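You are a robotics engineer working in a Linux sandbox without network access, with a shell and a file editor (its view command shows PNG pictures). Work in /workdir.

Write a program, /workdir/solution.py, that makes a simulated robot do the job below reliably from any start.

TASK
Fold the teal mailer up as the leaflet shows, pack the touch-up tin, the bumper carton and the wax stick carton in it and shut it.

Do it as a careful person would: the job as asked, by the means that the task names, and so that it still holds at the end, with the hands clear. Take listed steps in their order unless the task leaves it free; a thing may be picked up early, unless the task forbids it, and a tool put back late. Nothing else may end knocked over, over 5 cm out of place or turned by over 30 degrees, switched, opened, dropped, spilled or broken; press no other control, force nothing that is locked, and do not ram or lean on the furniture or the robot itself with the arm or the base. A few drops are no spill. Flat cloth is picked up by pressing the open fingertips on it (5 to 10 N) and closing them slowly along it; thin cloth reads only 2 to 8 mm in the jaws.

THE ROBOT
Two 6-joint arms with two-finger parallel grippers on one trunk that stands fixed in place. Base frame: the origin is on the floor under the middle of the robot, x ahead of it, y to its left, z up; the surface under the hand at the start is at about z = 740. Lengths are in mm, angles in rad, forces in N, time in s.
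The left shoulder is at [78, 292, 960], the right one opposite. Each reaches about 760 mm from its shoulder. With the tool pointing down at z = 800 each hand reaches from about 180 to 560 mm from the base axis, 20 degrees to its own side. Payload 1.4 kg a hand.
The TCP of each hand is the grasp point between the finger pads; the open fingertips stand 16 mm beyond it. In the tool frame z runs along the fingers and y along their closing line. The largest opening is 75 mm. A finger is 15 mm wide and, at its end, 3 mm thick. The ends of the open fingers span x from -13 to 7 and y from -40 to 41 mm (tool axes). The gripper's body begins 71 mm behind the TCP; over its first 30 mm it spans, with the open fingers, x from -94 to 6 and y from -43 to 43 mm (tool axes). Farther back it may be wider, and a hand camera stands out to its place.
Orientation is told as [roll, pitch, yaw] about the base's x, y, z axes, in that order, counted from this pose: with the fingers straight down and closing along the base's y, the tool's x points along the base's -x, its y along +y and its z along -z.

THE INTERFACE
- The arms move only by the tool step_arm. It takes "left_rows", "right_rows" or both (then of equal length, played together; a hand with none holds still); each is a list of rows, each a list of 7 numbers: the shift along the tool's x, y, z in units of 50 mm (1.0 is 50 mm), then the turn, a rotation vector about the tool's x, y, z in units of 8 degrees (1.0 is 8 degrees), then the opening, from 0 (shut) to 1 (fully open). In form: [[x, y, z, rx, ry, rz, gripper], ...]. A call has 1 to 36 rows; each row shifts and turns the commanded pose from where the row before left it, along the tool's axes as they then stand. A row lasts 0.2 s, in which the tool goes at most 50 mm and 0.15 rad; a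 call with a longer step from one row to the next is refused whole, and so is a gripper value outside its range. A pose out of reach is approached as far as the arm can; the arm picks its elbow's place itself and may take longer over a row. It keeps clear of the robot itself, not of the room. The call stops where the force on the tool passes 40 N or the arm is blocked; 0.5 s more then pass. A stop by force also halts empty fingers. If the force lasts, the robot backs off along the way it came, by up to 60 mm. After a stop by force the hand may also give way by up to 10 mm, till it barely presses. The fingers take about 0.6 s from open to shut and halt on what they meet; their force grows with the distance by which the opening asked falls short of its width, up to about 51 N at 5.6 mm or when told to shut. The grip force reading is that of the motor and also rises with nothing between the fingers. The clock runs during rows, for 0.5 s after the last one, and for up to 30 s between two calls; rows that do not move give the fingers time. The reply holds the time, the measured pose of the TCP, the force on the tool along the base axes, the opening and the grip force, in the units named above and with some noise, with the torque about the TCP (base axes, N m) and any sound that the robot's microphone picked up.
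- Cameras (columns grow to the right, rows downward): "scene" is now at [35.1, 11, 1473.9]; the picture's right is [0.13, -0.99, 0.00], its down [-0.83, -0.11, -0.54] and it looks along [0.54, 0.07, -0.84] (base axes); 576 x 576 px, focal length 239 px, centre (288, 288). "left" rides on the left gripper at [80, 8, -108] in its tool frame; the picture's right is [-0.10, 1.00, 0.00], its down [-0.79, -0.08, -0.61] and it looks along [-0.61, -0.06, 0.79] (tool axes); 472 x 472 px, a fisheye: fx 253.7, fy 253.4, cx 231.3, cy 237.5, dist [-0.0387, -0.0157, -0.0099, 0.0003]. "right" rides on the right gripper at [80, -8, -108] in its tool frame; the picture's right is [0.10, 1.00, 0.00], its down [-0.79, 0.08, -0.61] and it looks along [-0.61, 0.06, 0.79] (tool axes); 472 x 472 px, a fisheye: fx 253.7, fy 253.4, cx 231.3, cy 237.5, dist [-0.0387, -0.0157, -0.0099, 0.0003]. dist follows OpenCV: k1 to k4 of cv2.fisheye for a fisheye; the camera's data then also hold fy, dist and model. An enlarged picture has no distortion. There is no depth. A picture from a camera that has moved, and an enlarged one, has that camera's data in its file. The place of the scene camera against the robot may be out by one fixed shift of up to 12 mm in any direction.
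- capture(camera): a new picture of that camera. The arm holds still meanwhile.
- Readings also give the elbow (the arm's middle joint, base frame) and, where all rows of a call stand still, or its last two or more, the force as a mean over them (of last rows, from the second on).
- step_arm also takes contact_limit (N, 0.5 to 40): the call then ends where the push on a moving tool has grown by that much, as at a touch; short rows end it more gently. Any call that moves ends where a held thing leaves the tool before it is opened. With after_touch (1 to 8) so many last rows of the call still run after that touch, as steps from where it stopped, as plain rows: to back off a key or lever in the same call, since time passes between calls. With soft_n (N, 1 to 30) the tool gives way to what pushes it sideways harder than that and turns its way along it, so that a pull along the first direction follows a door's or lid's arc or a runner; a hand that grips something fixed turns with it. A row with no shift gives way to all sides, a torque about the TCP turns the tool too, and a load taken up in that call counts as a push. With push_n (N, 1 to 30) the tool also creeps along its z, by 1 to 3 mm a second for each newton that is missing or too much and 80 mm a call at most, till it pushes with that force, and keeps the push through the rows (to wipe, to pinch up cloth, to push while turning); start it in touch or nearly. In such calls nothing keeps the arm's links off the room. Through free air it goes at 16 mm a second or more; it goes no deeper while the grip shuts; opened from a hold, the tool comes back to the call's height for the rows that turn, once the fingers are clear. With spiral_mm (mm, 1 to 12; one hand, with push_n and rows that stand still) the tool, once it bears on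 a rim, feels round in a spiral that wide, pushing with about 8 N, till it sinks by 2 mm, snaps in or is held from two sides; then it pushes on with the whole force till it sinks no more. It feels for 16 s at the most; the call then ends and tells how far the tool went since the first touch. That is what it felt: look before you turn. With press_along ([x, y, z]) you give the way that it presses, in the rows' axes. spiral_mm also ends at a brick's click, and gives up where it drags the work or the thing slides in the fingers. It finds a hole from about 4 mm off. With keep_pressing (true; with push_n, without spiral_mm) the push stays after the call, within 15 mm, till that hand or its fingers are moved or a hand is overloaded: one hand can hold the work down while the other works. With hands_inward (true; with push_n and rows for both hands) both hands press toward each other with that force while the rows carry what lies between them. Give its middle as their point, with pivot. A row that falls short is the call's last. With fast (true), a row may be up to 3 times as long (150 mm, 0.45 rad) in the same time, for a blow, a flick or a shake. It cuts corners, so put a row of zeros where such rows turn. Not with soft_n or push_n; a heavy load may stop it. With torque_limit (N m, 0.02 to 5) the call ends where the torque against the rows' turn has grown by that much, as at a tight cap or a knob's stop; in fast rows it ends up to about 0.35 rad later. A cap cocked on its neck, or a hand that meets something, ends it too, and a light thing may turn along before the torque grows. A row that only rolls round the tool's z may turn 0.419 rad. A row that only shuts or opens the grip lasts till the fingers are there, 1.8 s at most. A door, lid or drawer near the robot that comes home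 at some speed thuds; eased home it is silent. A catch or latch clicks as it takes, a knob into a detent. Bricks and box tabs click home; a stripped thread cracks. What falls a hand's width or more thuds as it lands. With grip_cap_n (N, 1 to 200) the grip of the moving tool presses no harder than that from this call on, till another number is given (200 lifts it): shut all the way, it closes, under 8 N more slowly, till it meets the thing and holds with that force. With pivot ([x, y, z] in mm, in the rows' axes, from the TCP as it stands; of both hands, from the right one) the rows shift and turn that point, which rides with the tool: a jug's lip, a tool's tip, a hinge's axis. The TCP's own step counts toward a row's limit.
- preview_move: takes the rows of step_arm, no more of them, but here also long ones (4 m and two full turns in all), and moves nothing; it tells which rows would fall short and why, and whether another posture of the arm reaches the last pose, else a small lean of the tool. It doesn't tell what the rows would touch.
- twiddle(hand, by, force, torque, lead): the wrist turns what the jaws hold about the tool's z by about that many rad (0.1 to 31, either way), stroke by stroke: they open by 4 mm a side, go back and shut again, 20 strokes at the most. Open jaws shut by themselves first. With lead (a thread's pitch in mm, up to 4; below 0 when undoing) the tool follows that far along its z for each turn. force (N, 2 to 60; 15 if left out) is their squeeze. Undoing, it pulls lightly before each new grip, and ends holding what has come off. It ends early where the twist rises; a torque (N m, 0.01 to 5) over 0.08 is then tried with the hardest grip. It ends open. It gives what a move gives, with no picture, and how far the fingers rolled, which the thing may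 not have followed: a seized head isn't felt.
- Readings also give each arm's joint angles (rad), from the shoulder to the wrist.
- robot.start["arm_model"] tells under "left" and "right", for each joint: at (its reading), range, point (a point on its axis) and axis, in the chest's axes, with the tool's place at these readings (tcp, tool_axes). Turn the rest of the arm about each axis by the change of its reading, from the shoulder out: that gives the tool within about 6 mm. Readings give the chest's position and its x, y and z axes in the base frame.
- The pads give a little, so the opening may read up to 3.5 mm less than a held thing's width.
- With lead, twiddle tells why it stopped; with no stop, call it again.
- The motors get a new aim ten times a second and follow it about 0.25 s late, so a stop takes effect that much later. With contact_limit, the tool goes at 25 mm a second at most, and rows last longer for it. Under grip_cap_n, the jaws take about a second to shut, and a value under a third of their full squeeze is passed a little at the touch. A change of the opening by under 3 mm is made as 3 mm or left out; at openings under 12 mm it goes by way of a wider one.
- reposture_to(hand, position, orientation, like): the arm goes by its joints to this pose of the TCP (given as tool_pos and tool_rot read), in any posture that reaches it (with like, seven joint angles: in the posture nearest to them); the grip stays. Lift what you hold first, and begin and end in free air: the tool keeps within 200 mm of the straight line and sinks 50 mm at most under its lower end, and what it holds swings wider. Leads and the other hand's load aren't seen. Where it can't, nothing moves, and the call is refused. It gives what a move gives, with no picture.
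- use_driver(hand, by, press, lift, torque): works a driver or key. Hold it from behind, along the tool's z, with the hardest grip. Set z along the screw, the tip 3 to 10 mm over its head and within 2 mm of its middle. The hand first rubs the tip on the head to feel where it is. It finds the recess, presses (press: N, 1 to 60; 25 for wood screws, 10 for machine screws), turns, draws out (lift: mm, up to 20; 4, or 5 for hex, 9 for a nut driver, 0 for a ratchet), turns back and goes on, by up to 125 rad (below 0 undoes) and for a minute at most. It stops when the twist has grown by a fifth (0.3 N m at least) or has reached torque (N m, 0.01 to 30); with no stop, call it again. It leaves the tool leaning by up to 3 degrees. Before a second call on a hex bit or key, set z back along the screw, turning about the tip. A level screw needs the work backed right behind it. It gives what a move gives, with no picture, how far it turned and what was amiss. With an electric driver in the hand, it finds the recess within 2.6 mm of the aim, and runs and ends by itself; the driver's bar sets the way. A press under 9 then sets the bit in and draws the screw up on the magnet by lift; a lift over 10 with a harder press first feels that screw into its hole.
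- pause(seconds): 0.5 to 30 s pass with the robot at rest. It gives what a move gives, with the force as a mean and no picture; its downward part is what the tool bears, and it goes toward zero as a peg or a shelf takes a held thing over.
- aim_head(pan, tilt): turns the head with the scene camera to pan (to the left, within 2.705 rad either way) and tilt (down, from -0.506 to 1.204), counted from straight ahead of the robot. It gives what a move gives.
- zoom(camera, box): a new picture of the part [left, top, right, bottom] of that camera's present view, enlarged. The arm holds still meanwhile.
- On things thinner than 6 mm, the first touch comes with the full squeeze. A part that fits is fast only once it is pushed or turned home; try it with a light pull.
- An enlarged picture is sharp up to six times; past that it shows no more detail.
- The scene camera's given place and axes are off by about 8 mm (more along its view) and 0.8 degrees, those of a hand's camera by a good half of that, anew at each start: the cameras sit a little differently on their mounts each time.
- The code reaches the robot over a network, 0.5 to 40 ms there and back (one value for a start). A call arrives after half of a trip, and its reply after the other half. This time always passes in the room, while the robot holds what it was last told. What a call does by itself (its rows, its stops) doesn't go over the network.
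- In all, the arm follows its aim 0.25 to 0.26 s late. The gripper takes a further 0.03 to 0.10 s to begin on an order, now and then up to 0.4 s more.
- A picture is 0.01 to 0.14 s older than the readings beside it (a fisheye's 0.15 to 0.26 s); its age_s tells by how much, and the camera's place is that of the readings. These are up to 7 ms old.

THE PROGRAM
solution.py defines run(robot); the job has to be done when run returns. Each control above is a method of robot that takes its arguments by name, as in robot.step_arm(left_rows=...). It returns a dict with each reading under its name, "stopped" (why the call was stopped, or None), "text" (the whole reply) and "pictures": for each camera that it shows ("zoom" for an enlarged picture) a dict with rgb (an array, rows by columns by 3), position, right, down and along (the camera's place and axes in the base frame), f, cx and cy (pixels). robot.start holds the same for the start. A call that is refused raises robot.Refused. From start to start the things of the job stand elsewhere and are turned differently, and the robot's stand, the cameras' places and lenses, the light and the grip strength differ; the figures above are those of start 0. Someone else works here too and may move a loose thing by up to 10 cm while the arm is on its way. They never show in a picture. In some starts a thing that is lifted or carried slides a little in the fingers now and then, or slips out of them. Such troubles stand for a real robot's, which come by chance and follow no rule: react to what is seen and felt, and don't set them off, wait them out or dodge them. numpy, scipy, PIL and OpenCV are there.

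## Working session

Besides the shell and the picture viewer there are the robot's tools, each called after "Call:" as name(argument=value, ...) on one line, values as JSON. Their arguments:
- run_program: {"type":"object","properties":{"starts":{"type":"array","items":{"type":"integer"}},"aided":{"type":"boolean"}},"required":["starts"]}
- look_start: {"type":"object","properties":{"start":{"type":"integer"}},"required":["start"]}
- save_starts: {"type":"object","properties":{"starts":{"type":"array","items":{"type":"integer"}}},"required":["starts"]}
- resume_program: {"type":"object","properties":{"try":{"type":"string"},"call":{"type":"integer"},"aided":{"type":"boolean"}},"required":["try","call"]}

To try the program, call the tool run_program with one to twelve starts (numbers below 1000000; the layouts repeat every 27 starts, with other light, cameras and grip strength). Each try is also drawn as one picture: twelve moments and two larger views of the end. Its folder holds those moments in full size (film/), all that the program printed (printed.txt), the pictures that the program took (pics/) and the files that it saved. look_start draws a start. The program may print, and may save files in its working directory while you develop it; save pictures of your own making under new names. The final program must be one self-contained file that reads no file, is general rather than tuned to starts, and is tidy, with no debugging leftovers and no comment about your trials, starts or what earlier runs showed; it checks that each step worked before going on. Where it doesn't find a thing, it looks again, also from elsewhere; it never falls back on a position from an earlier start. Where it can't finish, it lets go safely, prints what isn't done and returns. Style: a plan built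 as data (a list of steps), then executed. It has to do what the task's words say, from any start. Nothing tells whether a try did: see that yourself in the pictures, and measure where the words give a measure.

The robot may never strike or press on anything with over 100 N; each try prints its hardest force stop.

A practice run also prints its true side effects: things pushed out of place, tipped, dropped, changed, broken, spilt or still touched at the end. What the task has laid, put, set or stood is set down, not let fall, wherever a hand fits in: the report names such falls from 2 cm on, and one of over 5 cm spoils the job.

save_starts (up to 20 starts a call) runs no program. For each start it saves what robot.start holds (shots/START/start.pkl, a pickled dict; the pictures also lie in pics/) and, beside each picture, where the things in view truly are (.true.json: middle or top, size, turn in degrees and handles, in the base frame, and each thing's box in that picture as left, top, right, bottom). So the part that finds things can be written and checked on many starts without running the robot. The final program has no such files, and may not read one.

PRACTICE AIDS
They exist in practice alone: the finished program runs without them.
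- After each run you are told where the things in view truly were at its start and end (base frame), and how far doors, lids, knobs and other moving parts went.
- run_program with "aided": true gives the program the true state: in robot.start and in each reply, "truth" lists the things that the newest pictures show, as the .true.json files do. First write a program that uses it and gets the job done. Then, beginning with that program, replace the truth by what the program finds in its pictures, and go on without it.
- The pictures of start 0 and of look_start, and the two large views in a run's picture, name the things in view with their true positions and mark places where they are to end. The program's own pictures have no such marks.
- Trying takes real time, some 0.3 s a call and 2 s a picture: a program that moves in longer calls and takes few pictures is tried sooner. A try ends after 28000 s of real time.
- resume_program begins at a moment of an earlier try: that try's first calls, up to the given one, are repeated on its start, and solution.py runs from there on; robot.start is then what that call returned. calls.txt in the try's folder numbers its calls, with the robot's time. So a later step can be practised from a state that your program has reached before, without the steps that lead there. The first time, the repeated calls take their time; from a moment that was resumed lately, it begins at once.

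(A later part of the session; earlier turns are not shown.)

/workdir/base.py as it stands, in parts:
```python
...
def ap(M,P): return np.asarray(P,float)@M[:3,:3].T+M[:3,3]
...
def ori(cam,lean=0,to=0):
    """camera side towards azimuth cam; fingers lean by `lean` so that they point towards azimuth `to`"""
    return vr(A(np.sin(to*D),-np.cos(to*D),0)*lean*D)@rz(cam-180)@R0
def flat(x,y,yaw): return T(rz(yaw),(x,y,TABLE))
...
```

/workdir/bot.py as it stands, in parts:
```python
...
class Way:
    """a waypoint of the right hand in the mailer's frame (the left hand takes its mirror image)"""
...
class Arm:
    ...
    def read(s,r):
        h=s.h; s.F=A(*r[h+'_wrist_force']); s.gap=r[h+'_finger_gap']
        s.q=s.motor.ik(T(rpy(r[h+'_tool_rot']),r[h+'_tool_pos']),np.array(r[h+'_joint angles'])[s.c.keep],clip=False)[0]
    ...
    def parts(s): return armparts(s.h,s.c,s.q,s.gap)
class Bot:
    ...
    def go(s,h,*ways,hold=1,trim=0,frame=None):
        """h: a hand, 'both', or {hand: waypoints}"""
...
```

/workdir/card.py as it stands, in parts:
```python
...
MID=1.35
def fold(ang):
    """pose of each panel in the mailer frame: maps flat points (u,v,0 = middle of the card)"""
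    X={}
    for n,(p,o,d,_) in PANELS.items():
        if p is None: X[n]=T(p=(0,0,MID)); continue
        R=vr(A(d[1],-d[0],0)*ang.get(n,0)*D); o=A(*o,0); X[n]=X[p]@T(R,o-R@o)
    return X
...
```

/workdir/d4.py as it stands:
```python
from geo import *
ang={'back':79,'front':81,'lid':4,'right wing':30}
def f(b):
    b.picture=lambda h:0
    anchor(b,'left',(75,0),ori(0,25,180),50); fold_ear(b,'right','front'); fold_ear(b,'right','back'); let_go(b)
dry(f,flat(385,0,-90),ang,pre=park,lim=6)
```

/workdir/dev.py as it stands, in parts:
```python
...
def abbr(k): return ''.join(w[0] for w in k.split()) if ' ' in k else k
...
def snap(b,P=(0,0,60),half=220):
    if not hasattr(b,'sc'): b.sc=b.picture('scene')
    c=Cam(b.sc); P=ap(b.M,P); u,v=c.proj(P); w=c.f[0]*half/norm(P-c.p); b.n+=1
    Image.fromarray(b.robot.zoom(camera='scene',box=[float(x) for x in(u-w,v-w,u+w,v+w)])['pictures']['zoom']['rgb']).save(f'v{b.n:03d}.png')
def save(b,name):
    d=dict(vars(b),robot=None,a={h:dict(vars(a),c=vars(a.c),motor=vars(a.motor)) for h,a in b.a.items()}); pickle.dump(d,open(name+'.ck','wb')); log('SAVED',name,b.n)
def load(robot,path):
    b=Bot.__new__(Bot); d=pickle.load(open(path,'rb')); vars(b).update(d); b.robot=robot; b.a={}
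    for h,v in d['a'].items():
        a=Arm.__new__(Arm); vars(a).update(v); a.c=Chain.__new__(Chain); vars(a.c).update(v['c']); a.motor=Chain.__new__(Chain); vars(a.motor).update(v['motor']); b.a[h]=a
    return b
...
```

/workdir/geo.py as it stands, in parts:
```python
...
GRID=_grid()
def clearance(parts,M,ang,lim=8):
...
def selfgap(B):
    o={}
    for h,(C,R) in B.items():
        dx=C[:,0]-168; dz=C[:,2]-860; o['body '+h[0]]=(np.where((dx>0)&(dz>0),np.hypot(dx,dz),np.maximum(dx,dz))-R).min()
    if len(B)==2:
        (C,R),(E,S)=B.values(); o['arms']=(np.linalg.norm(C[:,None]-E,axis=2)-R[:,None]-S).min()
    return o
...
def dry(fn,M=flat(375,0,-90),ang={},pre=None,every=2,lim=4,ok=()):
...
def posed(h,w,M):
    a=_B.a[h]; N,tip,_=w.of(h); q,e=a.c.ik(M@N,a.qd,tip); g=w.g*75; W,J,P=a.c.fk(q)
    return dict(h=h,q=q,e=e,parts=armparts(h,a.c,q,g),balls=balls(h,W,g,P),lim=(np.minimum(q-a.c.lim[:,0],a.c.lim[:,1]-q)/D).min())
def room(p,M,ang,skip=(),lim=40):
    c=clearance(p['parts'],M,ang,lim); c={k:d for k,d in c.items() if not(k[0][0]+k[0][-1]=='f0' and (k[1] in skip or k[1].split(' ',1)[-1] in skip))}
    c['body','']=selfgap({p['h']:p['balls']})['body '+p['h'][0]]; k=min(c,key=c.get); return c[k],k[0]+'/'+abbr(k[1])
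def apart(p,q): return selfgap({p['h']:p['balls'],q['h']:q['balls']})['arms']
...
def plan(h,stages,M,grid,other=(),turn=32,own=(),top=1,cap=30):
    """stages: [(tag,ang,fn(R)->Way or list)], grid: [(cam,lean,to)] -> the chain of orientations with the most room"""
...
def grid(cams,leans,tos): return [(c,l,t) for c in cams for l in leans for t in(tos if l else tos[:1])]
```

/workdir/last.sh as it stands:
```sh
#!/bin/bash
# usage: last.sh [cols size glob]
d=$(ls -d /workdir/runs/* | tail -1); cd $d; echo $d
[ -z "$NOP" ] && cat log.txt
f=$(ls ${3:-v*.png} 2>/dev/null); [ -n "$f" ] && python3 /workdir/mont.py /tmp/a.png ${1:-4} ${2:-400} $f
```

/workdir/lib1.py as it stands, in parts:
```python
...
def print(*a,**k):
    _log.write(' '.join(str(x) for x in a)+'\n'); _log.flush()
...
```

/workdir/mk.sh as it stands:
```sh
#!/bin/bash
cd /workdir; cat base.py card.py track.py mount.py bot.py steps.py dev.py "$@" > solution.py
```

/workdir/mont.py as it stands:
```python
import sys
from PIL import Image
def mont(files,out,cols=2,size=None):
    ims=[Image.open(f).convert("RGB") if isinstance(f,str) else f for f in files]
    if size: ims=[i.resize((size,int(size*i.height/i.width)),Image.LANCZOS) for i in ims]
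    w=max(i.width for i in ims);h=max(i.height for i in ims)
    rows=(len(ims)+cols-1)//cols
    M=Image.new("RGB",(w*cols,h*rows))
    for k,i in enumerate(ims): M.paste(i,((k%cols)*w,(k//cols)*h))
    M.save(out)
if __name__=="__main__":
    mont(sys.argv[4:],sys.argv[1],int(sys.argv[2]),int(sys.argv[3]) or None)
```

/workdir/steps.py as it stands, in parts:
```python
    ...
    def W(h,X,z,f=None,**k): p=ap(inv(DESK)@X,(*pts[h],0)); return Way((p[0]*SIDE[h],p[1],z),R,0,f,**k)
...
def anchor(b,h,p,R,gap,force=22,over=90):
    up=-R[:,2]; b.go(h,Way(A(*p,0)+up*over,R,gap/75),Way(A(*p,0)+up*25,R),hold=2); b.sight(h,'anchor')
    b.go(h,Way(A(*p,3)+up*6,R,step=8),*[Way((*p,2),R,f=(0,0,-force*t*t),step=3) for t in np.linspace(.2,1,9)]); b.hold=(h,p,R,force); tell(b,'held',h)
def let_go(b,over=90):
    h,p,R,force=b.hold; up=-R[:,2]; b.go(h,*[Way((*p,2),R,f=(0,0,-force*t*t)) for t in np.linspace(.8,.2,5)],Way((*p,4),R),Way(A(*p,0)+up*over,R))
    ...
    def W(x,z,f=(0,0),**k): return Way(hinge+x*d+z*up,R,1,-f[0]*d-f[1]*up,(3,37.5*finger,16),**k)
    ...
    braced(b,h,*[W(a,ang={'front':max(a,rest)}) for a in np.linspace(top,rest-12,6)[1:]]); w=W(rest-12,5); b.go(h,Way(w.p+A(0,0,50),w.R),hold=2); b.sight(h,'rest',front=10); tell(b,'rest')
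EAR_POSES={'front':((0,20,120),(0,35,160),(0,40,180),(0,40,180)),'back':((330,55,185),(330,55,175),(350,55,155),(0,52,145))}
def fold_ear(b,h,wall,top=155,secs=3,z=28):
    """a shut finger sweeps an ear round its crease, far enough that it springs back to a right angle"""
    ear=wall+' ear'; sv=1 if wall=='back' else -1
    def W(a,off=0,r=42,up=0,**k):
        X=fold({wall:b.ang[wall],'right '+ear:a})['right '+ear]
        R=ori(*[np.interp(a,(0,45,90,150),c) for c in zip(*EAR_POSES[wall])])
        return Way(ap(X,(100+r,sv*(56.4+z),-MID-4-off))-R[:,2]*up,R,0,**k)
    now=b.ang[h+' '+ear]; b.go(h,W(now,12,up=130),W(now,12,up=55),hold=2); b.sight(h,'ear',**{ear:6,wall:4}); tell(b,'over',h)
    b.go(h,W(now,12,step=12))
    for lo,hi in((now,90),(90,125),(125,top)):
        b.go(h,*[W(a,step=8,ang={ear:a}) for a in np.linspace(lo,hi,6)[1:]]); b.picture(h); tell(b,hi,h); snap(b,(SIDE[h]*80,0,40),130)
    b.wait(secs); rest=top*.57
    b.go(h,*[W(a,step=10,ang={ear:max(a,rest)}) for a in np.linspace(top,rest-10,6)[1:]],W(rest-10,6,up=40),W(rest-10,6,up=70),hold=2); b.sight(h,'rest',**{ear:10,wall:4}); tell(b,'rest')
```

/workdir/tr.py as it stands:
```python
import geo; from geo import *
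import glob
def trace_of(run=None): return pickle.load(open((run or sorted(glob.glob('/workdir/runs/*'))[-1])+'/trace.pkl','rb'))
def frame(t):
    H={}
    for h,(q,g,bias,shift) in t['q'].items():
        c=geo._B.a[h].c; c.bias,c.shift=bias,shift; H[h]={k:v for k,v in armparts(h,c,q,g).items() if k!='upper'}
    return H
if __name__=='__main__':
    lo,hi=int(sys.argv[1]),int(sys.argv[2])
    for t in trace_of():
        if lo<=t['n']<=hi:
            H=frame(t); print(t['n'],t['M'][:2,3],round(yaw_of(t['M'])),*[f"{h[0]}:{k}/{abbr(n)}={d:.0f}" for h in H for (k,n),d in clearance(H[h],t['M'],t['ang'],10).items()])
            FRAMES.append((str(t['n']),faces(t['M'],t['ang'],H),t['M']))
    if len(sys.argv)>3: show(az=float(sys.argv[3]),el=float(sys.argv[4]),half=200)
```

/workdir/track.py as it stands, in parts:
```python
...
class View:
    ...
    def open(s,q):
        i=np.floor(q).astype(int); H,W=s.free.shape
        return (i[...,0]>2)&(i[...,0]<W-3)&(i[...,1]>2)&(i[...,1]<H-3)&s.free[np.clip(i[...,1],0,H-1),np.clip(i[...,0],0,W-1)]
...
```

```bash
cd /workdir; python3 - <<'E'
s=open('steps.py').read()
s=s.replace("EAR_POSES={'front':((0,20,120),(0,35,160),(0,40,180),(0,40,180)),'back':((330,55,185),(330,55,175),(350,55,155),(0,52,145))}",
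"EAR_POSES={'front':((10,35,150),(10,42,175),(10,42,180),(10,25,205)),'back':((280,58,180),(272,58,148),(270,56,108),(270,53,92))}")
s=s.replace("top=155,secs=3,z=28):","top=155,secs=3):").replace("sv=1 if wall=='back' else -1\n","sv,z=(1,32) if wall=='back' else (-1,40)\n")
open('steps.py','w').write(s)
E
sed -i "s/fold_ear(b,'right','front'); fold_ear(b,'right','back')/fold_ear(b,'right','back'); fold_ear(b,'right','front')/" d4.py; python3 d4.py
cat > e18.py <<'E'
def main(robot):
    b=load(robot,'/workdir/runs/045_start0/c7.ck')
    b.go('right',Way((230,0,190),ori(300,30,180)))
    anchor(b,'left',(75,0),ori(0,25,180),50); save(b,'c7a'); fold_ear(b,'right','back'); fold_ear(b,'right','front'); save(b,'c8')
E
./mk.sh e18.py
```

```text
held l:f+0/base=-1 l:f-0/base=-1
see ear l:f+0/base=-1 l:f-0/base=-1
90 l:f+0/base=-1 l:f-0/base=-1 r:f+0/rbe=-2 r:f-0/rbe=0
125 l:f+0/base=-1 l:f-0/base=-1 r:f+0/rbe=1 r:f-0/rbe=2
155 l:f+0/base=-1 l:f-0/base=-1 r:f+0/rbe=1 r:f-0/rbe=3
see rest l:f+0/base=-1 l:f-0/base=-1 r:f+0/rbe=1 r:f-0/rbe=2
see ear l:f+0/base=-1 l:f-0/base=-1
90 l:f+0/base=-1 l:f-0/base=-1 r:f+0/rfe=1 r:f-0/rfe=-0
125 l:f+0/base=-1 l:f-0/base=-1 r:f+0/rfe=-0 r:f-0/rfe=1
155 l:f+0/base=-1 l:f-0/base=-1 r:f+0/rfe=-0 r:f-0/rfe=1
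see rest l:f+0/base=-1 l:f-0/base=-1 r:f+0/rfe=-0 r:f-0/rfe=1
end l:f+0/base=-1 l:f-0/base=-1
```

Call:
resume_program(try="045_start0", call=149, aided=true)

```text
start 0: the program ran to its end; ended at 289 s after 34 calls; force stops 0; side effects: kit box is still touched; picture: runs/046_start0/film.png
truly, at the start (base frame, mm): teal mailer middle [440.0, 57.0, 741.0], turned -71.0 degrees; touch-up tin middle [645.0, 437.0, 751.0], turned 155.0 degrees; teal mailer inside top [444.0, 58.0, 743.0], turned -71.0 degrees; bumper carton middle [640.0, -152.0, 750.0], turned 142.0 degrees; wax stick carton middle [466.0, -243.0, 749.0], turned 179.0 degrees; teal mailer right front ear middle [397.0, -91.0, 741.0], turned to -0.0 degrees (shut 90.0, open 0.0); teal mailer front wall middle [355.0, 26.0, 741.0], turned to 0.0 degrees (shut 90.0, open 0.0); teal mailer left front ear middle [314.0, 145.0, 741.0], turned to -0.0 degrees (shut 90.0, open 0.0); teal mailer right outer wall middle [486.0, -74.0, 741.0], turned to -0.0 degrees (shut 90.0, open 0.0); teal mailer right wall top middle [498.0, -109.0, 741.0], turned to 0.0 degrees (shut 90.0, open 0.0); teal mailer left wall top middle [382.0, 222.0, 741.0], turned to 0.0 degrees (shut 90.0, open 0.0); teal mailer left outer wall middle [394.0, 187.0, 741.0], turned to -0.0 degrees (shut 90.0, open 0.0); teal mailer left inner wall middle [369.0, 258.0, 741.0], turned to 0.0 degrees (shut 90.0, open 0.0); teal mailer right inner wall middle [511.0, -144.0, 741.0], turned to 0.0 degrees (shut 90.0, open 0.0); teal mailer left back ear middle [483.0, 204.0, 741.0], turned to 0.0 degrees (shut 90.0, open 0.0); teal mailer right back ear middle [566.0, -32.0, 741.0], turned to 0.0 degrees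 (shut 90.0, open 0.0)
truly, at the end (base frame, mm): teal mailer middle [389.0, -5.0, 741.0], turned -85.0 degrees; teal mailer inside top [393.0, -4.0, 743.0], turned -85.0 degrees; bumper carton middle [640.0, -152.0, 750.0], turned 142.0 degrees; wax stick carton middle [501.0, -250.0, 749.0], turned 178.0 degrees; teal mailer left outer wall middle [378.0, 133.0, 742.0], turned to 0.1 degrees (shut 90.0, open 0.0); teal mailer left front ear middle [315.0, 114.0, 774.0], turned to -1.0 degrees (shut 90.0, open 0.0); teal mailer left back ear middle [450.0, 126.0, 771.0], turned to -4.6 degrees (shut 90.0, open 0.0); teal mailer left wall top middle [374.0, 170.0, 742.0], turned to -0.7 degrees (shut 90.0, open 0.0); teal mailer right front ear middle [355.0, -125.0, 778.0], turned to 48.6 degrees (shut 90.0, open 0.0); teal mailer front wall middle [326.0, -10.0, 775.0], turned to 77.7 degrees (shut 90.0, open 0.0); teal mailer back wall middle [460.0, 1.0, 773.0], turned to 66.4 degrees (shut 90.0, open 0.0); teal mailer right wall top middle [405.0, -180.0, 742.0], turned to 0.4 degrees (shut 90.0, open 0.0); teal mailer right outer wall middle [401.0, -142.0, 741.0], turned to -0.0 degrees (shut 90.0, open 0.0); teal mailer right inner wall middle [408.0, -217.0, 742.0], turned to 0.4 degrees (shut 90.0, open 0.0); teal mailer right back ear middle [445.0, -104.0, 782.0], turned to 82.4 degrees (shut 90.0, open 0.0); teal mailer right lid wing middle [490.0, -111.0, 861.0], turned to 29.4 degrees (shut 90.0, open 0.0)
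truly, parts that move: teal mailer right front ear turns from 90 (shut) to 0 (open) degrees: -0 at the start, -3.5 to 77 on the way, 48.6 at the end; teal mailer front wall turns from 90 (shut) to 0 (open) degrees: 0 at the start, 0 to 137.3 on the way, 77.7 at the end; teal mailer left front ear turns from 90 (shut) to 0 (open) degrees: -0 at the start, -3.5 to 1 on the way, -1 at the end; teal mailer right outer wall turns from 90 (shut) to 0 (open) degrees: -0 at the start, -0 to 0.4 on the way, -0 at the end; teal mailer right wall top turns from 90 (shut) to 0 (open) degrees: 0 at the start, 0 to 0.4 on the way, 0.4 at the end; teal mailer left wall top turns from 90 (shut) to 0 (open) degrees: 0 at the start, -0.8 to 0 on the way, -0.7 at the end; teal mailer left outer wall turns from 90 (shut) to 0 (open) degrees: -0 at the start, -0.1 to 0.1 on the way, 0.1 at the end; teal mailer left inner wall turns from 90 (shut) to 0 (open) degrees: 0 at the start, 0 to 1.3 on the way, 1.1 at the end
```

```bash
cd /workdir; ./last.sh 4 330
```

```text
/workdir/runs/046_start0
[152] see l anchor 138 0.77 [ 2.6 -2.7 -0.7] lbe:0/-5
[153] held m[389, -5, 741]-85 | l [80.3 -1.6  0.5] e[ 5.3 -1.6 -1.5] g50
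SAVED c7a 153
UNREACH right 3 [ -4.4  67.3  56.3  70.   31.6 -24.2]
[155] see r ear 290 0.86 [1.  1.1 2. ] lbe:0/-5
[155] over m[389, -5, 741]-85 | r [185.3  81.8  57.7] e[-4.3  0.1 -2.1] g0
[158] 90 m[389, -5, 741]-85 back=76 | r [107.6  22.   40.7] e[ 2.3 -1.4 -1.7] g0
[161] 125 m[389, -5, 741]-85 back=71 rbe=119 | r [82.5 29.3 42.1] e[2.2 1.5 0.8] g0
[164] 155 m[389, -5, 741]-85 back=66 rbe=144 | r [67.1 40.8 36.4] e[ 3.  -1.4 -1.4] g0
[168] see r rest 324 0.83 [-2.2 -2.6  2.7] lbe:0/-5
[168] rest m[389, -5, 741]-85 rbe=82
[170] see r ear 328 0.88 [3.  0.2 0.8] lbe:0/-5
[170] over m[389, -5, 741]-85 | r [171.7 -96.   82.2] e[-0.6  0.2 -1.4] g0
[173] 90 m[389, -5, 741]-85 front=92 rfe=77 | r [115.  -32.9  41.4] e[  9.7 -11.   -6.6] g0
[176] 125 m[389, -5, 741]-85 front=78 rfe=49 | r [ 78.8 -26.3  47.6] e[-1.5  0.2  0.4] g0
[179] 155 m[389, -5, 741]-85 | r [ 62.8 -40.4  45.3] e[-1.4  0.7  0.6] g0
[183] see r rest 282 0.71 [-1.7  1.4  0.2] lbe:0/-5 rbe:79/82
[183] rest m[389, -5, 741]-85
SAVED c8 183
```

View /tmp/a.png

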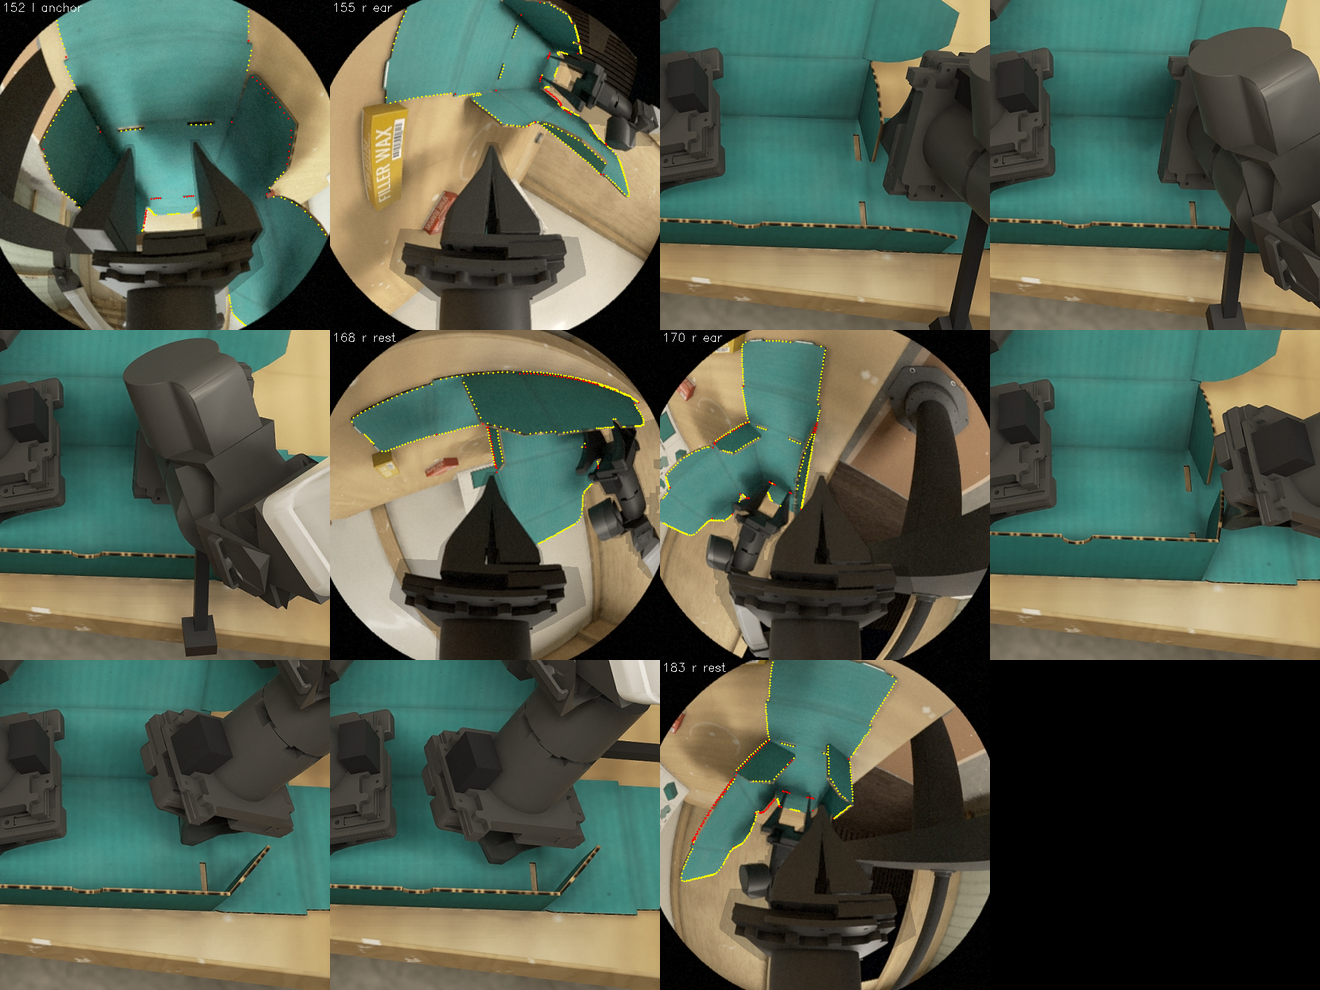

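```bash
cd /workdir
python3 - <<'E'
s=open('steps.py').read()
s=s.replace("top=155,secs=3):","top=142,secs=3):").replace("else (-1,40)","else (-1,21)").replace("(1,32) if","(1,29) if")
s=s.replace("def W(a,off=0,r=42,up=0,**k):\n","def W(a,off=0,up=0,**k):\n        r=np.interp(a,(0,90,140),(44,33,42))\n")
s=s.replace("for lo,hi in((now,90),(90,125),(125,top)):","for lo,hi in((now,50),(50,90),(90,top)):").replace("; snap(b,(SIDE[h]*80,0,40),130)","")
s=s.replace("'front':((10,35,150),(10,42,175),(10,42,180),(10,25,205))","'front':((-10,42,150),(5,42,170),(10,42,180),(10,32,200))")
open('steps.py','w').write(s)
E
cat > d4.py <<'E'
from geo import *
ang={'back':79,'front':81,'lid':4,'right wing':30}
def f(b):
    b.picture=lambda h:0
    for h in HANDS:
        b.go(h,Way((230,0,190),ori(300,30,180))); anchor(b,OTHER[h],(75,0),ori(0,25,180),50); fold_ear(b,h,'back'); fold_ear(b,h,'front'); let_go(b)
dry(f,flat(385,0,-90),ang,pre=park,lim=6,ok=('base','front ear','back ear'))
E
python3 d4.py
cat > e18.py <<'E'
def main(robot):
    b=load(robot,'/workdir/runs/045_start0/c7.ck')
    for h in HANDS:
        b.go(h,Way((230,0,190),ori(300,30,180))); anchor(b,OTHER[h],(75,0),ori(0,25,180),50); fold_ear(b,h,'back'); fold_ear(b,h,'front')
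        if h=='left': let_go(b)
    save(b,'c8'); snap(b)
E
./mk.sh e18.py
```

```text
see anchor r:f-1/rw=-1 r:f-2/rw=-1 r:rail/rw=3
held r:f-1/rw=4 r:f-2/rw=2 r:rail/rw=5
see anchor r:f-1/rw=1 r:f-2/rw=-1 r:rail/rw=3
held l:f+1/lbe=-7 l:f-1/lfe=-7 l:f+2/lbe=-3 l:f-2/lfe=-3
see ear l:f+1/lbe=-5 l:f+2/lbe=-3 l:f-1/lfe=-4 l:f-2/lfe=-3
50 l:f+1/lbe=-5 l:f+2/lbe=-3 l:f-1/lfe=-4 l:f-2/lfe=-3
90 l:f+1/lbe=-5 l:f+2/lbe=-3 l:f-1/lfe=-4 l:f-2/lfe=-3
142 l:f+1/lbe=-5 l:f+2/lbe=-3 l:f-1/lfe=-4 l:f-2/lfe=-3
see rest l:f+1/lbe=-5 l:f+2/lbe=-3 l:f-1/lfe=-4 l:f-2/lfe=-3
see ear l:f+1/lbe=-5 l:f+2/lbe=-3 l:f-1/lfe=-4 l:f-2/lfe=-3
50 l:f+1/lbe=-5 l:f+2/lbe=-3 l:f-1/lfe=-4 l:f-2/lfe=-3
90 l:f+1/lbe=-5 l:f+2/lbe=-3 l:f-1/lfe=-4 l:f-2/lfe=-3
142 l:f+1/lbe=-5 l:f+2/lbe=-3 l:f-1/lfe=-4 l:f-2/lfe=-3
see rest l:f+1/lbe=-5 l:f+2/lbe=-3 l:f-1/lfe=-4 l:f-2/lfe=-3
end l:f+1/lbe=-5 l:f+2/lbe=-3 l:f-1/lfe=-5 l:f-2/lfe=-3
```

```bash
cd /workdir; cat > d3.py <<'E'
import geo; from geo import *
M=flat(385,0,-90); ang={'back':82,'front':81,'lid':4,'right wing':30,'right front ear':88,'right back ear':88}
X=fold({'back':75,'right back ear':142})['right back ear']
P=[posed('left',Way(ap(X,(142,85,-5)),ori(270,53,92),0),M),posed('left',Way((45,-12,70),ori(270,28,135),.8,None,(3,30,16)),M)]
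out=[]
for u in(30,40,50,60):
 for v in(-10,0):
  for g in grid((-20,0,20),(15,25,35),(140,160,180)):
    p=posed('right',Way((u,v,2),ori(*g),44/75),M); r,k=room(p,M,ang,('base',),25); a=[apart(p,q) for q in P]
    out.append((round(min(r*2,*a)),u,v,g,round(r),k,[round(x) for x in a]))
print(*sorted(out)[::-1][:8],sep='\n')
E
python3 d3.py
```

```text
(18, 30, 0, (0, 35, 180), 11, 'f-1/lid', [18, 44])
(17, 50, 0, (0, 25, 180), 10, 'f-1/rw', [17, 49])
(16, 60, -10, (0, 15, 180), 9, 'f+1/front', [16, 51])
(12, 60, 0, (0, 15, 160), 9, 'f+1/front', [12, 48])
(12, 50, -10, (0, 25, 180), 6, 'f+1/front', [23, 51])
(12, 40, -10, (0, 25, 180), 6, 'f+1/front', [17, 43])
(12, 30, -10, (0, 25, 180), 6, 'f+1/front', [13, 36])
(11, 50, -10, (0, 15, 180), 9, 'f+1/front', [11, 41])
```

```bash
cd /workdir; sed -i 's/(75,0),ori(0,25,180),50/(50,-3),ori(0,26,180),42/' d4.py e18.py; sed -i 's/(270,56,108),(270,53,92)/(270,56,110),(270,54,100)/' steps.py; python3 d4.py; ./mk.sh e18.py
```

```text
(no output)
```

Call:
resume_program(try="045_start0", call=149, aided=true)

```text
start 0: the program ran to its end; ended at 335 s after 58 calls; force stops 0; side effects: kit box is still touched; picture: runs/047_start0/film.png
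truly, at the start (base frame, mm): teal mailer middle [440.0, 57.0, 741.0], turned -71.0 degrees; touch-up tin middle [645.0, 437.0, 751.0], turned 155.0 degrees; teal mailer inside top [444.0, 58.0, 743.0], turned -71.0 degrees; bumper carton middle [640.0, -152.0, 750.0], turned 142.0 degrees; wax stick carton middle [466.0, -243.0, 749.0], turned 179.0 degrees; teal mailer right front ear middle [397.0, -91.0, 741.0], turned to -0.0 degrees (shut 90.0, open 0.0); teal mailer front wall middle [355.0, 26.0, 741.0], turned to 0.0 degrees (shut 90.0, open 0.0); teal mailer left front ear middle [314.0, 145.0, 741.0], turned to -0.0 degrees (shut 90.0, open 0.0); teal mailer right outer wall middle [486.0, -74.0, 741.0], turned to -0.0 degrees (shut 90.0, open 0.0); teal mailer right wall top middle [498.0, -109.0, 741.0], turned to 0.0 degrees (shut 90.0, open 0.0); teal mailer left wall top middle [382.0, 222.0, 741.0], turned to 0.0 degrees (shut 90.0, open 0.0); teal mailer left outer wall middle [394.0, 187.0, 741.0], turned to -0.0 degrees (shut 90.0, open 0.0); teal mailer left inner wall middle [369.0, 258.0, 741.0], turned to 0.0 degrees (shut 90.0, open 0.0); teal mailer right inner wall middle [511.0, -144.0, 741.0], turned to 0.0 degrees (shut 90.0, open 0.0); teal mailer left back ear middle [483.0, 204.0, 741.0], turned to 0.0 degrees (shut 90.0, open 0.0); teal mailer right back ear middle [566.0, -32.0, 741.0], turned to 0.0 degrees (shut 90.0, open 0.0)
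truly, at the end (base frame, mm): teal mailer middle [390.0, -6.0, 741.0], turned -85.0 degrees; teal mailer inside top [394.0, -5.0, 743.0], turned -85.0 degrees; bumper carton middle [640.0, -152.0, 750.0], turned 142.0 degrees; wax stick carton middle [501.0, -250.0, 749.0], turned 178.0 degrees; teal mailer left front ear middle [338.0, 96.0, 780.0], turned to 76.0 degrees (shut 90.0, open 0.0); teal mailer left back ear middle [427.0, 104.0, 781.0], turned to 74.9 degrees (shut 90.0, open 0.0); teal mailer right front ear middle [350.0, -128.0, 778.0], turned to 43.2 degrees (shut 90.0, open 0.0); teal mailer left outer wall middle [378.0, 132.0, 742.0], turned to 0.0 degrees (shut 90.0, open 0.0); teal mailer front wall middle [323.0, -11.0, 774.0], turned to 72.4 degrees (shut 90.0, open 0.0); teal mailer back wall middle [459.0, 0.0, 773.0], turned to 67.2 degrees (shut 90.0, open 0.0); teal mailer right wall top middle [405.0, -181.0, 742.0], turned to 0.3 degrees (shut 90.0, open 0.0); teal mailer right inner wall middle [408.0, -218.0, 742.0], turned to 0.3 degrees (shut 90.0, open 0.0); teal mailer right outer wall middle [401.0, -143.0, 741.0], turned to 0.0 degrees (shut 90.0, open 0.0); teal mailer right back ear middle [445.0, -107.0, 782.0], turned to 76.6 degrees (shut 90.0, open 0.0); teal mailer left wall top middle [375.0, 169.0, 742.0], turned to 0.1 degrees (shut 90.0, open 0.0); teal mailer right lid wing middle [488.0, -112.0, 861.0], turned to 29.3 degrees (shut 90.0, open 0.0)
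truly, parts that move: teal mailer right front ear turns from 90 (shut) to 0 (open) degrees: -0 at the start, -1.1 to 83.7 on the way, 43.2 at the end; teal mailer front wall turns from 90 (shut) to 0 (open) degrees: 0 at the start, 0 to 93.1 on the way, 72.4 at the end; teal mailer left front ear turns from 90 (shut) to 0 (open) degrees: -0 at the start, -1.1 to 134.3 on the way, 76 at the end; teal mailer right outer wall turns from 90 (shut) to 0 (open) degrees: -0 at the start, -0 to 0.1 on the way, 0 at the end; teal mailer right wall top turns from 90 (shut) to 0 (open) degrees: 0 at the start, 0 to 0.4 on the way, 0.3 at the end; teal mailer left wall top turns from 90 (shut) to 0 (open) degrees: 0 at the start, -0.7 to 0.1 on the way, 0.1 at the end; teal mailer left outer wall turns from 90 (shut) to 0 (open) degrees: -0 at the start, -0 to 0.1 on the way, 0 at the end; teal mailer left inner wall turns from 90 (shut) to 0 (open) degrees: 0 at the start, 0 to 1.1 on the way, 1 at the end
```

```bash
cd /workdir; ./last.sh 4 300
```

```text
/workdir/runs/047_start0
[152] see r anchor 119 0.77 [ 0.3 -1.   1.6] rbe:0/-5
[153] held m[389, -5, 741]-85 back=76 | r [57.2 -2.9 -0.3] e[ 7.2  0.1 -2.3] g42
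[155] see l ear 234 0.91 [ 1.8 -2.4  0.5] rbe:0/-5
[155] over m[389, -5, 741]-85 | l [191.5  73.5  53.4] e[-0.9 -3.4 -2.4] g0
[158] 50 m[389, -5, 741]-85 lbe=46 | l [132.4  39.8  34.3] e[ 4.   0.6 -1.5] g0
[160] 90 m[389, -5, 741]-85 | l [109.8  31.8  36.1] e[ 4.5 -0.2 -1.6] g0
[162] 142 m[389, -5, 741]-85 back=70 | l [74.  32.6 35. ] e[ 3.8 -2.2 -1.9] g0
[165] see l rest 244 0.88 [-2.2 -3.5 -0.7] rbe:0/-5
[165] rest m[389, -4, 741]-85 lbe=75
[167] see l ear 235 0.91 [ 3.7  1.5 -0.3] rbe:0/-5
[167] over m[389, -4, 741]-85 | l [180.1 -95.4  57.6] e[ 0.5 -1.2 -1.8] g0
[170] 50 m[389, -4, 741]-85 front=91 lfe=28 | l [135.9 -45.3  19.5] e[  7.5 -10.6  -6.8] g0
[172] 90 m[389, -4, 741]-85 front=93 lfe=51 | l [126.5 -39.9  19.1] e[ 21.1 -12.6  -8.5] g0
[174] 142 m[389, -6, 741]-85 front=79 lfe=133 | l [ 87.7 -35.4  24.2] e[17.5 -5.1 -2.9] g0
[177] see l rest 246 0.84 [-0.5  0.7  0.4] lfe:74/76 rbe:0/-5 lbe:72/75
[177] rest m[389, -6, 741]-85 front=76 lfe=76
[181] see l anchor 158 0.77 [ 2.   0.8 -1.5]
[182] held m[390, -6, 741]-85 | l [53.9 -3.1  0.2] e[ 3.9 -0.1 -1.8] g42
UNREACH right 3 [ -4.6  69.9  53.   71.3  31.7 -24.8]
[184] see r ear 270 0.89 [0.7 2.4 1.1]
[184] over m[390, -6, 741]-85 | r [188.3  80.9  52. ] e[-3.1 -4.4 -0.6] g0
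[187] 50 m[390, -6, 741]-85 back=77 rbe=44 | r [133.1  43.3  35.6] e[ 4.6  0.5 -1.8] g0
[189] 90 m[390, -6, 741]-85 | r [109.7  34.1  38.7] e[ 4.3 -1.8 -1.4] g0
[191] 142 m[390, -6, 741]-85 back=67 | r [71.3 36.7 38.8] e[ 1.1 -1.9 -0.3] g0
[194] see r rest 303 0.84 [-2.4 -2.6  2.2]
[194] rest m[390, -6, 741]-85 rbe=77
[196] see r ear 244 0.87 [ 2.4  0.7 -0.1]
[196] over m[390, -6, 741]-85 | r [178.5 -97.   56.9] e[ 0.2 -0.7 -1.1] g0
[199] 50 m[390, -6, 741]-85 front=89 rfe=32 | r [133.7 -44.9  24.3] e[ 5.2 -8.1 -3.7] g0
[201] 90 m[390, -6, 741]-85 front=84 rfe=84 | r [112.3 -29.8  27.6] e[ 6.9 -0.1 -2.3] g0
[203] 142 m[390, -6, 741]-85 front=72 rfe=57 | r [ 69.8 -32.3  30.1] e[-0.4  0.2  1. ] g0
[206] see r rest 284 0.71 [-0.6  1.7  1. ] rfe:78/43 rbe:74/77
[206] rest m[390, -6, 741]-85 rfe=43
SAVED c8 206
```

```bash
cd /workdir; cat > d5.py <<'E'
from tr import *
def prof(parts,M,ang,n):
    G=GRID[n]; P=ap(M@fold(ang)[n],G); d=np.min([(P@E[:,:3].T+E[:,3]).max(1) for E in [ConvexHull(V).equations for k,V in parts.items() if k[0]=='f' and k!='fore']],0)-MID; z=np.abs(G[:,1])-56.4
    return ' '.join(f'{lo}:{d[(z>=lo)&(z<lo+10)].min():.0f}@{np.abs(G[(z>=lo)&(z<lo+10)][d[(z>=lo)&(z<lo+10)].argmin(),0])-100:.0f}' for lo in range(10,70,10))
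if __name__=='__main__':
  M=flat(385,0,-90)
  for wall,sv,z in(('front',-1,21),('back',1,29)):
    for e in(0,30,60,90,140):
        an={'back':78,'front':78,f'right {wall} ear':e}; X=fold(an)[f'right {wall} ear']; r=np.interp(e,(0,90,140),(44,33,42)); R=ori(*[np.interp(e,(0,45,90,150),c) for c in zip(*EAR_POSES[wall])])
        p=posed('right',Way(ap(X,(100+r,sv*(56.4+z),-MID-4)),R,0),M); print(wall,e,prof(p['parts'],M,an,f'right {wall} ear'))
E
python3 d5.py
```

```text
front 0 10:2@45 20:1@45 30:-0@45 40:-1@45 50:-2@45 60:5@37
front 30 10:3@45 20:-1@40 30:-0@40 40:-1@45 50:-2@45 60:5@37
front 60 10:3@40 20:1@40 30:-0@40 40:1@40 50:-0@45 60:5@37
front 90 10:4@40 20:1@35 30:1@40 40:3@40 50:4@45 60:6@37
front 140 10:4@35 20:1@40 30:2@45 40:2@45 50:2@45 60:8@37
back 0 10:4@45 20:1@45 30:-2@53 40:-0@53 50:6@53 60:24@37
back 30 10:5@40 20:-0@40 30:-1@53 40:1@53 50:7@53 60:20@37
back 60 10:5@35 20:-0@40 30:0@50 40:2@53 50:7@53 60:14@37
back 90 10:6@35 20:1@35 30:2@30 40:4@35 50:6@40 60:8@37
back 140 10:6@45 20:2@45 30:2@45 40:5@45 50:7@50 60:18@37
```

```bash
cd /workdir; cat > d3.py <<'E'
from d5 import *
M=flat(385,0,-90); ang={'back':75,'front':78,'lid':4,'right wing':30,'right back ear':78}
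anc=posed('left',Way((50,-3,2),ori(0,26,180),42/75),M); n='right front ear'; G=GRID[n]; hi=np.abs(G[:,1])-56.4>42
for e in(0,30,60,90,140):
    an=dict(ang,**{n:e}); X=fold(an)[n]; r=np.interp(e,(0,90,140),(44,36,42)); out=[]; P=ap(M@X,G[hi])
    for g in grid((-90,-70,-50,-30,-10,10,30),(30,42,52,60),(110,130,150,170,190,210)):
        p=posed('right',Way(ap(X,(100+r,-56.4-22,-MID-4)),ori(*g),0),M)
        if p['e']>1: continue
        c=clearance(p['parts'],M,an,25); c={k:d for k,d in c.items() if k[1]!=n and not(k[0][-1]=='0' and 'outer' in k[1])}; c['body','']=selfgap({'right':p['balls']})['body r']; k=min(c,key=c.get)
        top=min((P@E[:,:3].T+E[:,3]).max(1).min() for E in [ConvexHull(V).equations for kk,V in p['parts'].items() if kk[0]=='f' and kk!='fore'])-MID
        out.append((round(min(c[k]*.7,top,p['lim'],apart(p,anc)/2)),g,round(top),round(c[k]),k[0]+'/'+abbr(k[1])))
    print(e,*sorted(out)[::-1][:5])
E
python3 d3.py
```

```text
0 (8, (-50, 60, 210), 8, 17, 'rail/ri') (7, (-30, 60, 210), 7, 18, 'f-0/rt') (7, (-70, 60, 190), 7, 17, 'rail/ri') (6, (-90, 60, 190), 6, 8, 'rail/ri') (6, (-90, 60, 170), 6, 20, 'rail/ri')
30 (8, (30, 52, 150), 8, 24, 'f+0/rt') (8, (30, 42, 110), 8, 12, 'body/') (8, (-90, 60, 190), 8, 11, 'rail/ri') (8, (-90, 60, 170), 8, 56, 'body/') (7, (30, 42, 130), 7, 21, 'f-0/front')
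60 (11, (-90, 60, 170), 11, 70, 'body/') (10, (-90, 60, 190), 13, 15, 'rail/ri') (10, (-90, 52, 190), 10, 15, 'rail/rw') (9, (-90, 52, 170), 9, 16, 'rail/rw') (8, (-90, 60, 150), 8, 23, 'f+0/base')
90 (11, (-90, 60, 150), 13, 16, 'f-0/base') (11, (-90, 52, 150), 11, 15, 'f-0/base') (10, (-70, 60, 170), 10, 16, 'f-0/base') (10, (-90, 60, 130), 10, 14, 'f+0/front') (9, (-90, 60, 170), 13, 13, 'rail/rw')
140 (9, (-30, 42, 190), 9, 13, 'rail/rw') (8, (-90, 60, 170), 8, 12, 'rail/rw') (7, (-30, 52, 170), 7, 14, 'f+0/front') (7, (-70, 60, 170), 8, 10, 'lump/rw') (6, (-10, 52, 190), 6, 15, 'f-0/base')
```

```bash
cd /workdir; python3 - <<'E'
s=open('steps.py').read()
s=s.replace("'front':((-10,42,150),(5,42,170),(10,42,180),(10,32,200))","'front':((275,58,178),(270,58,172),(270,58,165),(275,58,170))").replace("else (-1,21)","else (-1,22)")
open('steps.py','w').write(s)
E
python3 d4.py; python3 d5.py | head -5; ./mk.sh e18.py
```

```text
see anchor r:f-1/rw=5 r:f-2/rw=6
142 r:rail/rw=2
see rest r:rail/rw=2
front 0 10:0@53 20:-4@53 30:-2@53 40:5@53 50:12@53 60:30@37
front 30 10:1@53 20:-3@53 30:-1@53 40:6@53 50:13@53 60:29@37
front 60 10:3@40 20:1@40 30:4@53 40:10@53 50:17@53 60:28@37
front 90 10:4@25 20:2@30 30:7@25 40:14@15 50:20@10 60:27@5
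front 140 10:2@40 20:1@40 30:4@35 40:7@30 50:12@25 60:15@15
```

Call:
resume_program(try="045_start0", call=149, aided=true)

```text
start 0: the program ran to its end; ended at 335 s after 58 calls; force stops 0; side effects: kit box is still touched; picture: runs/048_start0/film.png
truly, at the start (base frame, mm): teal mailer middle [440.0, 57.0, 741.0], turned -71.0 degrees; touch-up tin middle [645.0, 437.0, 751.0], turned 155.0 degrees; teal mailer inside top [444.0, 58.0, 743.0], turned -71.0 degrees; bumper carton middle [640.0, -152.0, 750.0], turned 142.0 degrees; wax stick carton middle [466.0, -243.0, 749.0], turned 179.0 degrees; teal mailer right front ear middle [397.0, -91.0, 741.0], turned to -0.0 degrees (shut 90.0, open 0.0); teal mailer front wall middle [355.0, 26.0, 741.0], turned to 0.0 degrees (shut 90.0, open 0.0); teal mailer left front ear middle [314.0, 145.0, 741.0], turned to -0.0 degrees (shut 90.0, open 0.0); teal mailer right outer wall middle [486.0, -74.0, 741.0], turned to -0.0 degrees (shut 90.0, open 0.0); teal mailer right wall top middle [498.0, -109.0, 741.0], turned to 0.0 degrees (shut 90.0, open 0.0); teal mailer left wall top middle [382.0, 222.0, 741.0], turned to 0.0 degrees (shut 90.0, open 0.0); teal mailer left outer wall middle [394.0, 187.0, 741.0], turned to -0.0 degrees (shut 90.0, open 0.0); teal mailer left inner wall middle [369.0, 258.0, 741.0], turned to 0.0 degrees (shut 90.0, open 0.0); teal mailer right inner wall middle [511.0, -144.0, 741.0], turned to 0.0 degrees (shut 90.0, open 0.0); teal mailer left back ear middle [483.0, 204.0, 741.0], turned to 0.0 degrees (shut 90.0, open 0.0); teal mailer right back ear middle [566.0, -32.0, 741.0], turned to 0.0 degrees (shut 90.0, open 0.0)
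truly, at the end (base frame, mm): teal mailer middle [389.0, -5.0, 741.0], turned -85.0 degrees; teal mailer inside top [393.0, -4.0, 743.0], turned -85.0 degrees; bumper carton middle [640.0, -152.0, 750.0], turned 142.0 degrees; wax stick carton middle [501.0, -250.0, 749.0], turned 178.0 degrees; teal mailer left front ear middle [338.0, 97.0, 780.0], turned to 75.5 degrees (shut 90.0, open 0.0); teal mailer left back ear middle [428.0, 105.0, 782.0], turned to 74.5 degrees (shut 90.0, open 0.0); teal mailer left outer wall middle [378.0, 133.0, 742.0], turned to 0.1 degrees (shut 90.0, open 0.0); teal mailer front wall middle [324.0, -10.0, 774.0], turned to 74.0 degrees (shut 90.0, open 0.0); teal mailer right wall top middle [404.0, -180.0, 742.0], turned to 0.3 degrees (shut 90.0, open 0.0); teal mailer right inner wall middle [407.0, -217.0, 742.0], turned to 0.3 degrees (shut 90.0, open 0.0); teal mailer right front ear middle [356.0, -114.0, 780.0], turned to 77.0 degrees (shut 90.0, open 0.0); teal mailer back wall middle [460.0, 1.0, 773.0], turned to 66.6 degrees (shut 90.0, open 0.0); teal mailer right outer wall middle [401.0, -142.0, 741.0], turned to 0.0 degrees (shut 90.0, open 0.0); teal mailer left wall top middle [375.0, 170.0, 742.0], turned to -0.6 degrees (shut 90.0, open 0.0); teal mailer right back ear middle [445.0, -106.0, 782.0], turned to 76.6 degrees (shut 90.0, open 0.0); teal mailer left lid wing middle [482.0, 121.0, 856.0], turned to 0.0 degrees (shut 90.0, open 0.0)
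truly, parts that move: teal mailer right front ear turns from 90 (shut) to 0 (open) degrees: -0 at the start, -1.3 to 135.6 on the way, 77 at the end; teal mailer front wall turns from 90 (shut) to 0 (open) degrees: 0 at the start, 0 to 82.6 on the way, 74 at the end; teal mailer left front ear turns from 90 (shut) to 0 (open) degrees: -0 at the start, -1.1 to 133.1 on the way, 75.5 at the end; teal mailer right outer wall turns from 90 (shut) to 0 (open) degrees: -0 at the start, -0 to -0 on the way, 0 at the end; teal mailer right wall top turns from 90 (shut) to 0 (open) degrees: 0 at the start, 0 to 0.4 on the way, 0.3 at the end; teal mailer left wall top turns from 90 (shut) to 0 (open) degrees: 0 at the start, -0.7 to 0 on the way, -0.6 at the end; teal mailer left outer wall turns from 90 (shut) to 0 (open) degrees: -0 at the start, -0 to 0.1 on the way, 0.1 at the end; teal mailer left inner wall turns from 90 (shut) to 0 (open) degrees: 0 at the start, 0 to 1.1 on the way, 1.1 at the end
```

```bash
cd /workdir; ./last.sh 4 300 | grep -v ' see '
```

```text
/workdir/runs/048_start0
[153] held m[389, -5, 741]-85 back=76 | r [56.3 -3.1 -0.5] e[ 6.3 -0.1 -2.5] g42
[155] over m[389, -5, 741]-85 | l [191.8  73.8  52.9] e[-0.9 -3.6 -2.7] g0
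[158] 50 m[389, -5, 741]-85 lbe=47 | l [132.3  40.   34.4] e[ 3.9  0.7 -1.5] g0
[160] 90 m[389, -5, 741]-85 | l [109.9  31.7  36.3] e[ 4.5 -0.5 -1.5] g0
[162] 142 m[389, -5, 741]-85 back=70 | l [75.  32.9 34.9] e[ 4.8 -2.1 -2.2] g0
[165] rest m[389, -5, 741]-85 lbe=74
[167] over m[389, -4, 741]-85 | l [191.2 -78.6  51. ] e[-1.  -1.6  0.8] g0
[170] 50 m[389, -4, 741]-85 front=83 lfe=46 | l [129.7 -41.2  25.4] e[ 1.2 -6.6 -1.8] g0
[172] 90 m[389, -4, 741]-85 lfe=81 | l [107.9 -27.8  25.6] e[ 2.5 -0.5 -2.7] g0
[174] 142 m[389, -4, 741]-85 front=75 lfe=133 | l [ 71.1 -25.2  29.6] e[0.9 5.  1.7] g0
[177] rest m[389, -4, 741]-85 lfe=76
[182] held m[389, -5, 741]-85 | l [56.1 -3.8  0.1] e[ 6.1 -0.8 -1.9] g42
UNREACH right 3 [ -4.4  69.5  53.7  70.7  31.6 -24.5]
[184] over m[389, -5, 741]-85 | r [185.7  80.6  52.7] e[-5.  -3.5 -0.2] g0
[187] 50 m[389, -5, 741]-85 back=78 rbe=43 | r [133.   43.2  35.8] e[ 4.5  0.4 -1.6] g0
[189] 90 m[389, -5, 741]-85 | r [110.   33.9  38.3] e[ 4.7 -2.  -1.8] g0
[191] 142 m[389, -5, 741]-85 back=67 | r [72.6 37.2 38.8] e[ 2.4 -1.3 -0.2] g0
[194] rest m[389, -5, 741]-85 rbe=77
[196] over m[389, -5, 741]-85 | r [188.5 -82.5  48.1] e[-4.  -3.1  0.5] g0
[199] 50 m[389, -5, 741]-85 front=79 rfe=45 | r [129.  -44.8  27.2] e[ 0.5 -7.7 -1.8] g0
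[201] 90 m[389, -5, 741]-85 rfe=81 | r [108.  -30.8  30. ] e[ 2.7 -0.8 -0.9] g0
[203] 142 m[389, -5, 741]-85 front=74 rfe=135 | r [ 72.5 -29.7  30.5] e[2.3 3.1 0.3] g0
[206] rest m[389, -5, 741]-85 rfe=77
SAVED c8 206
```

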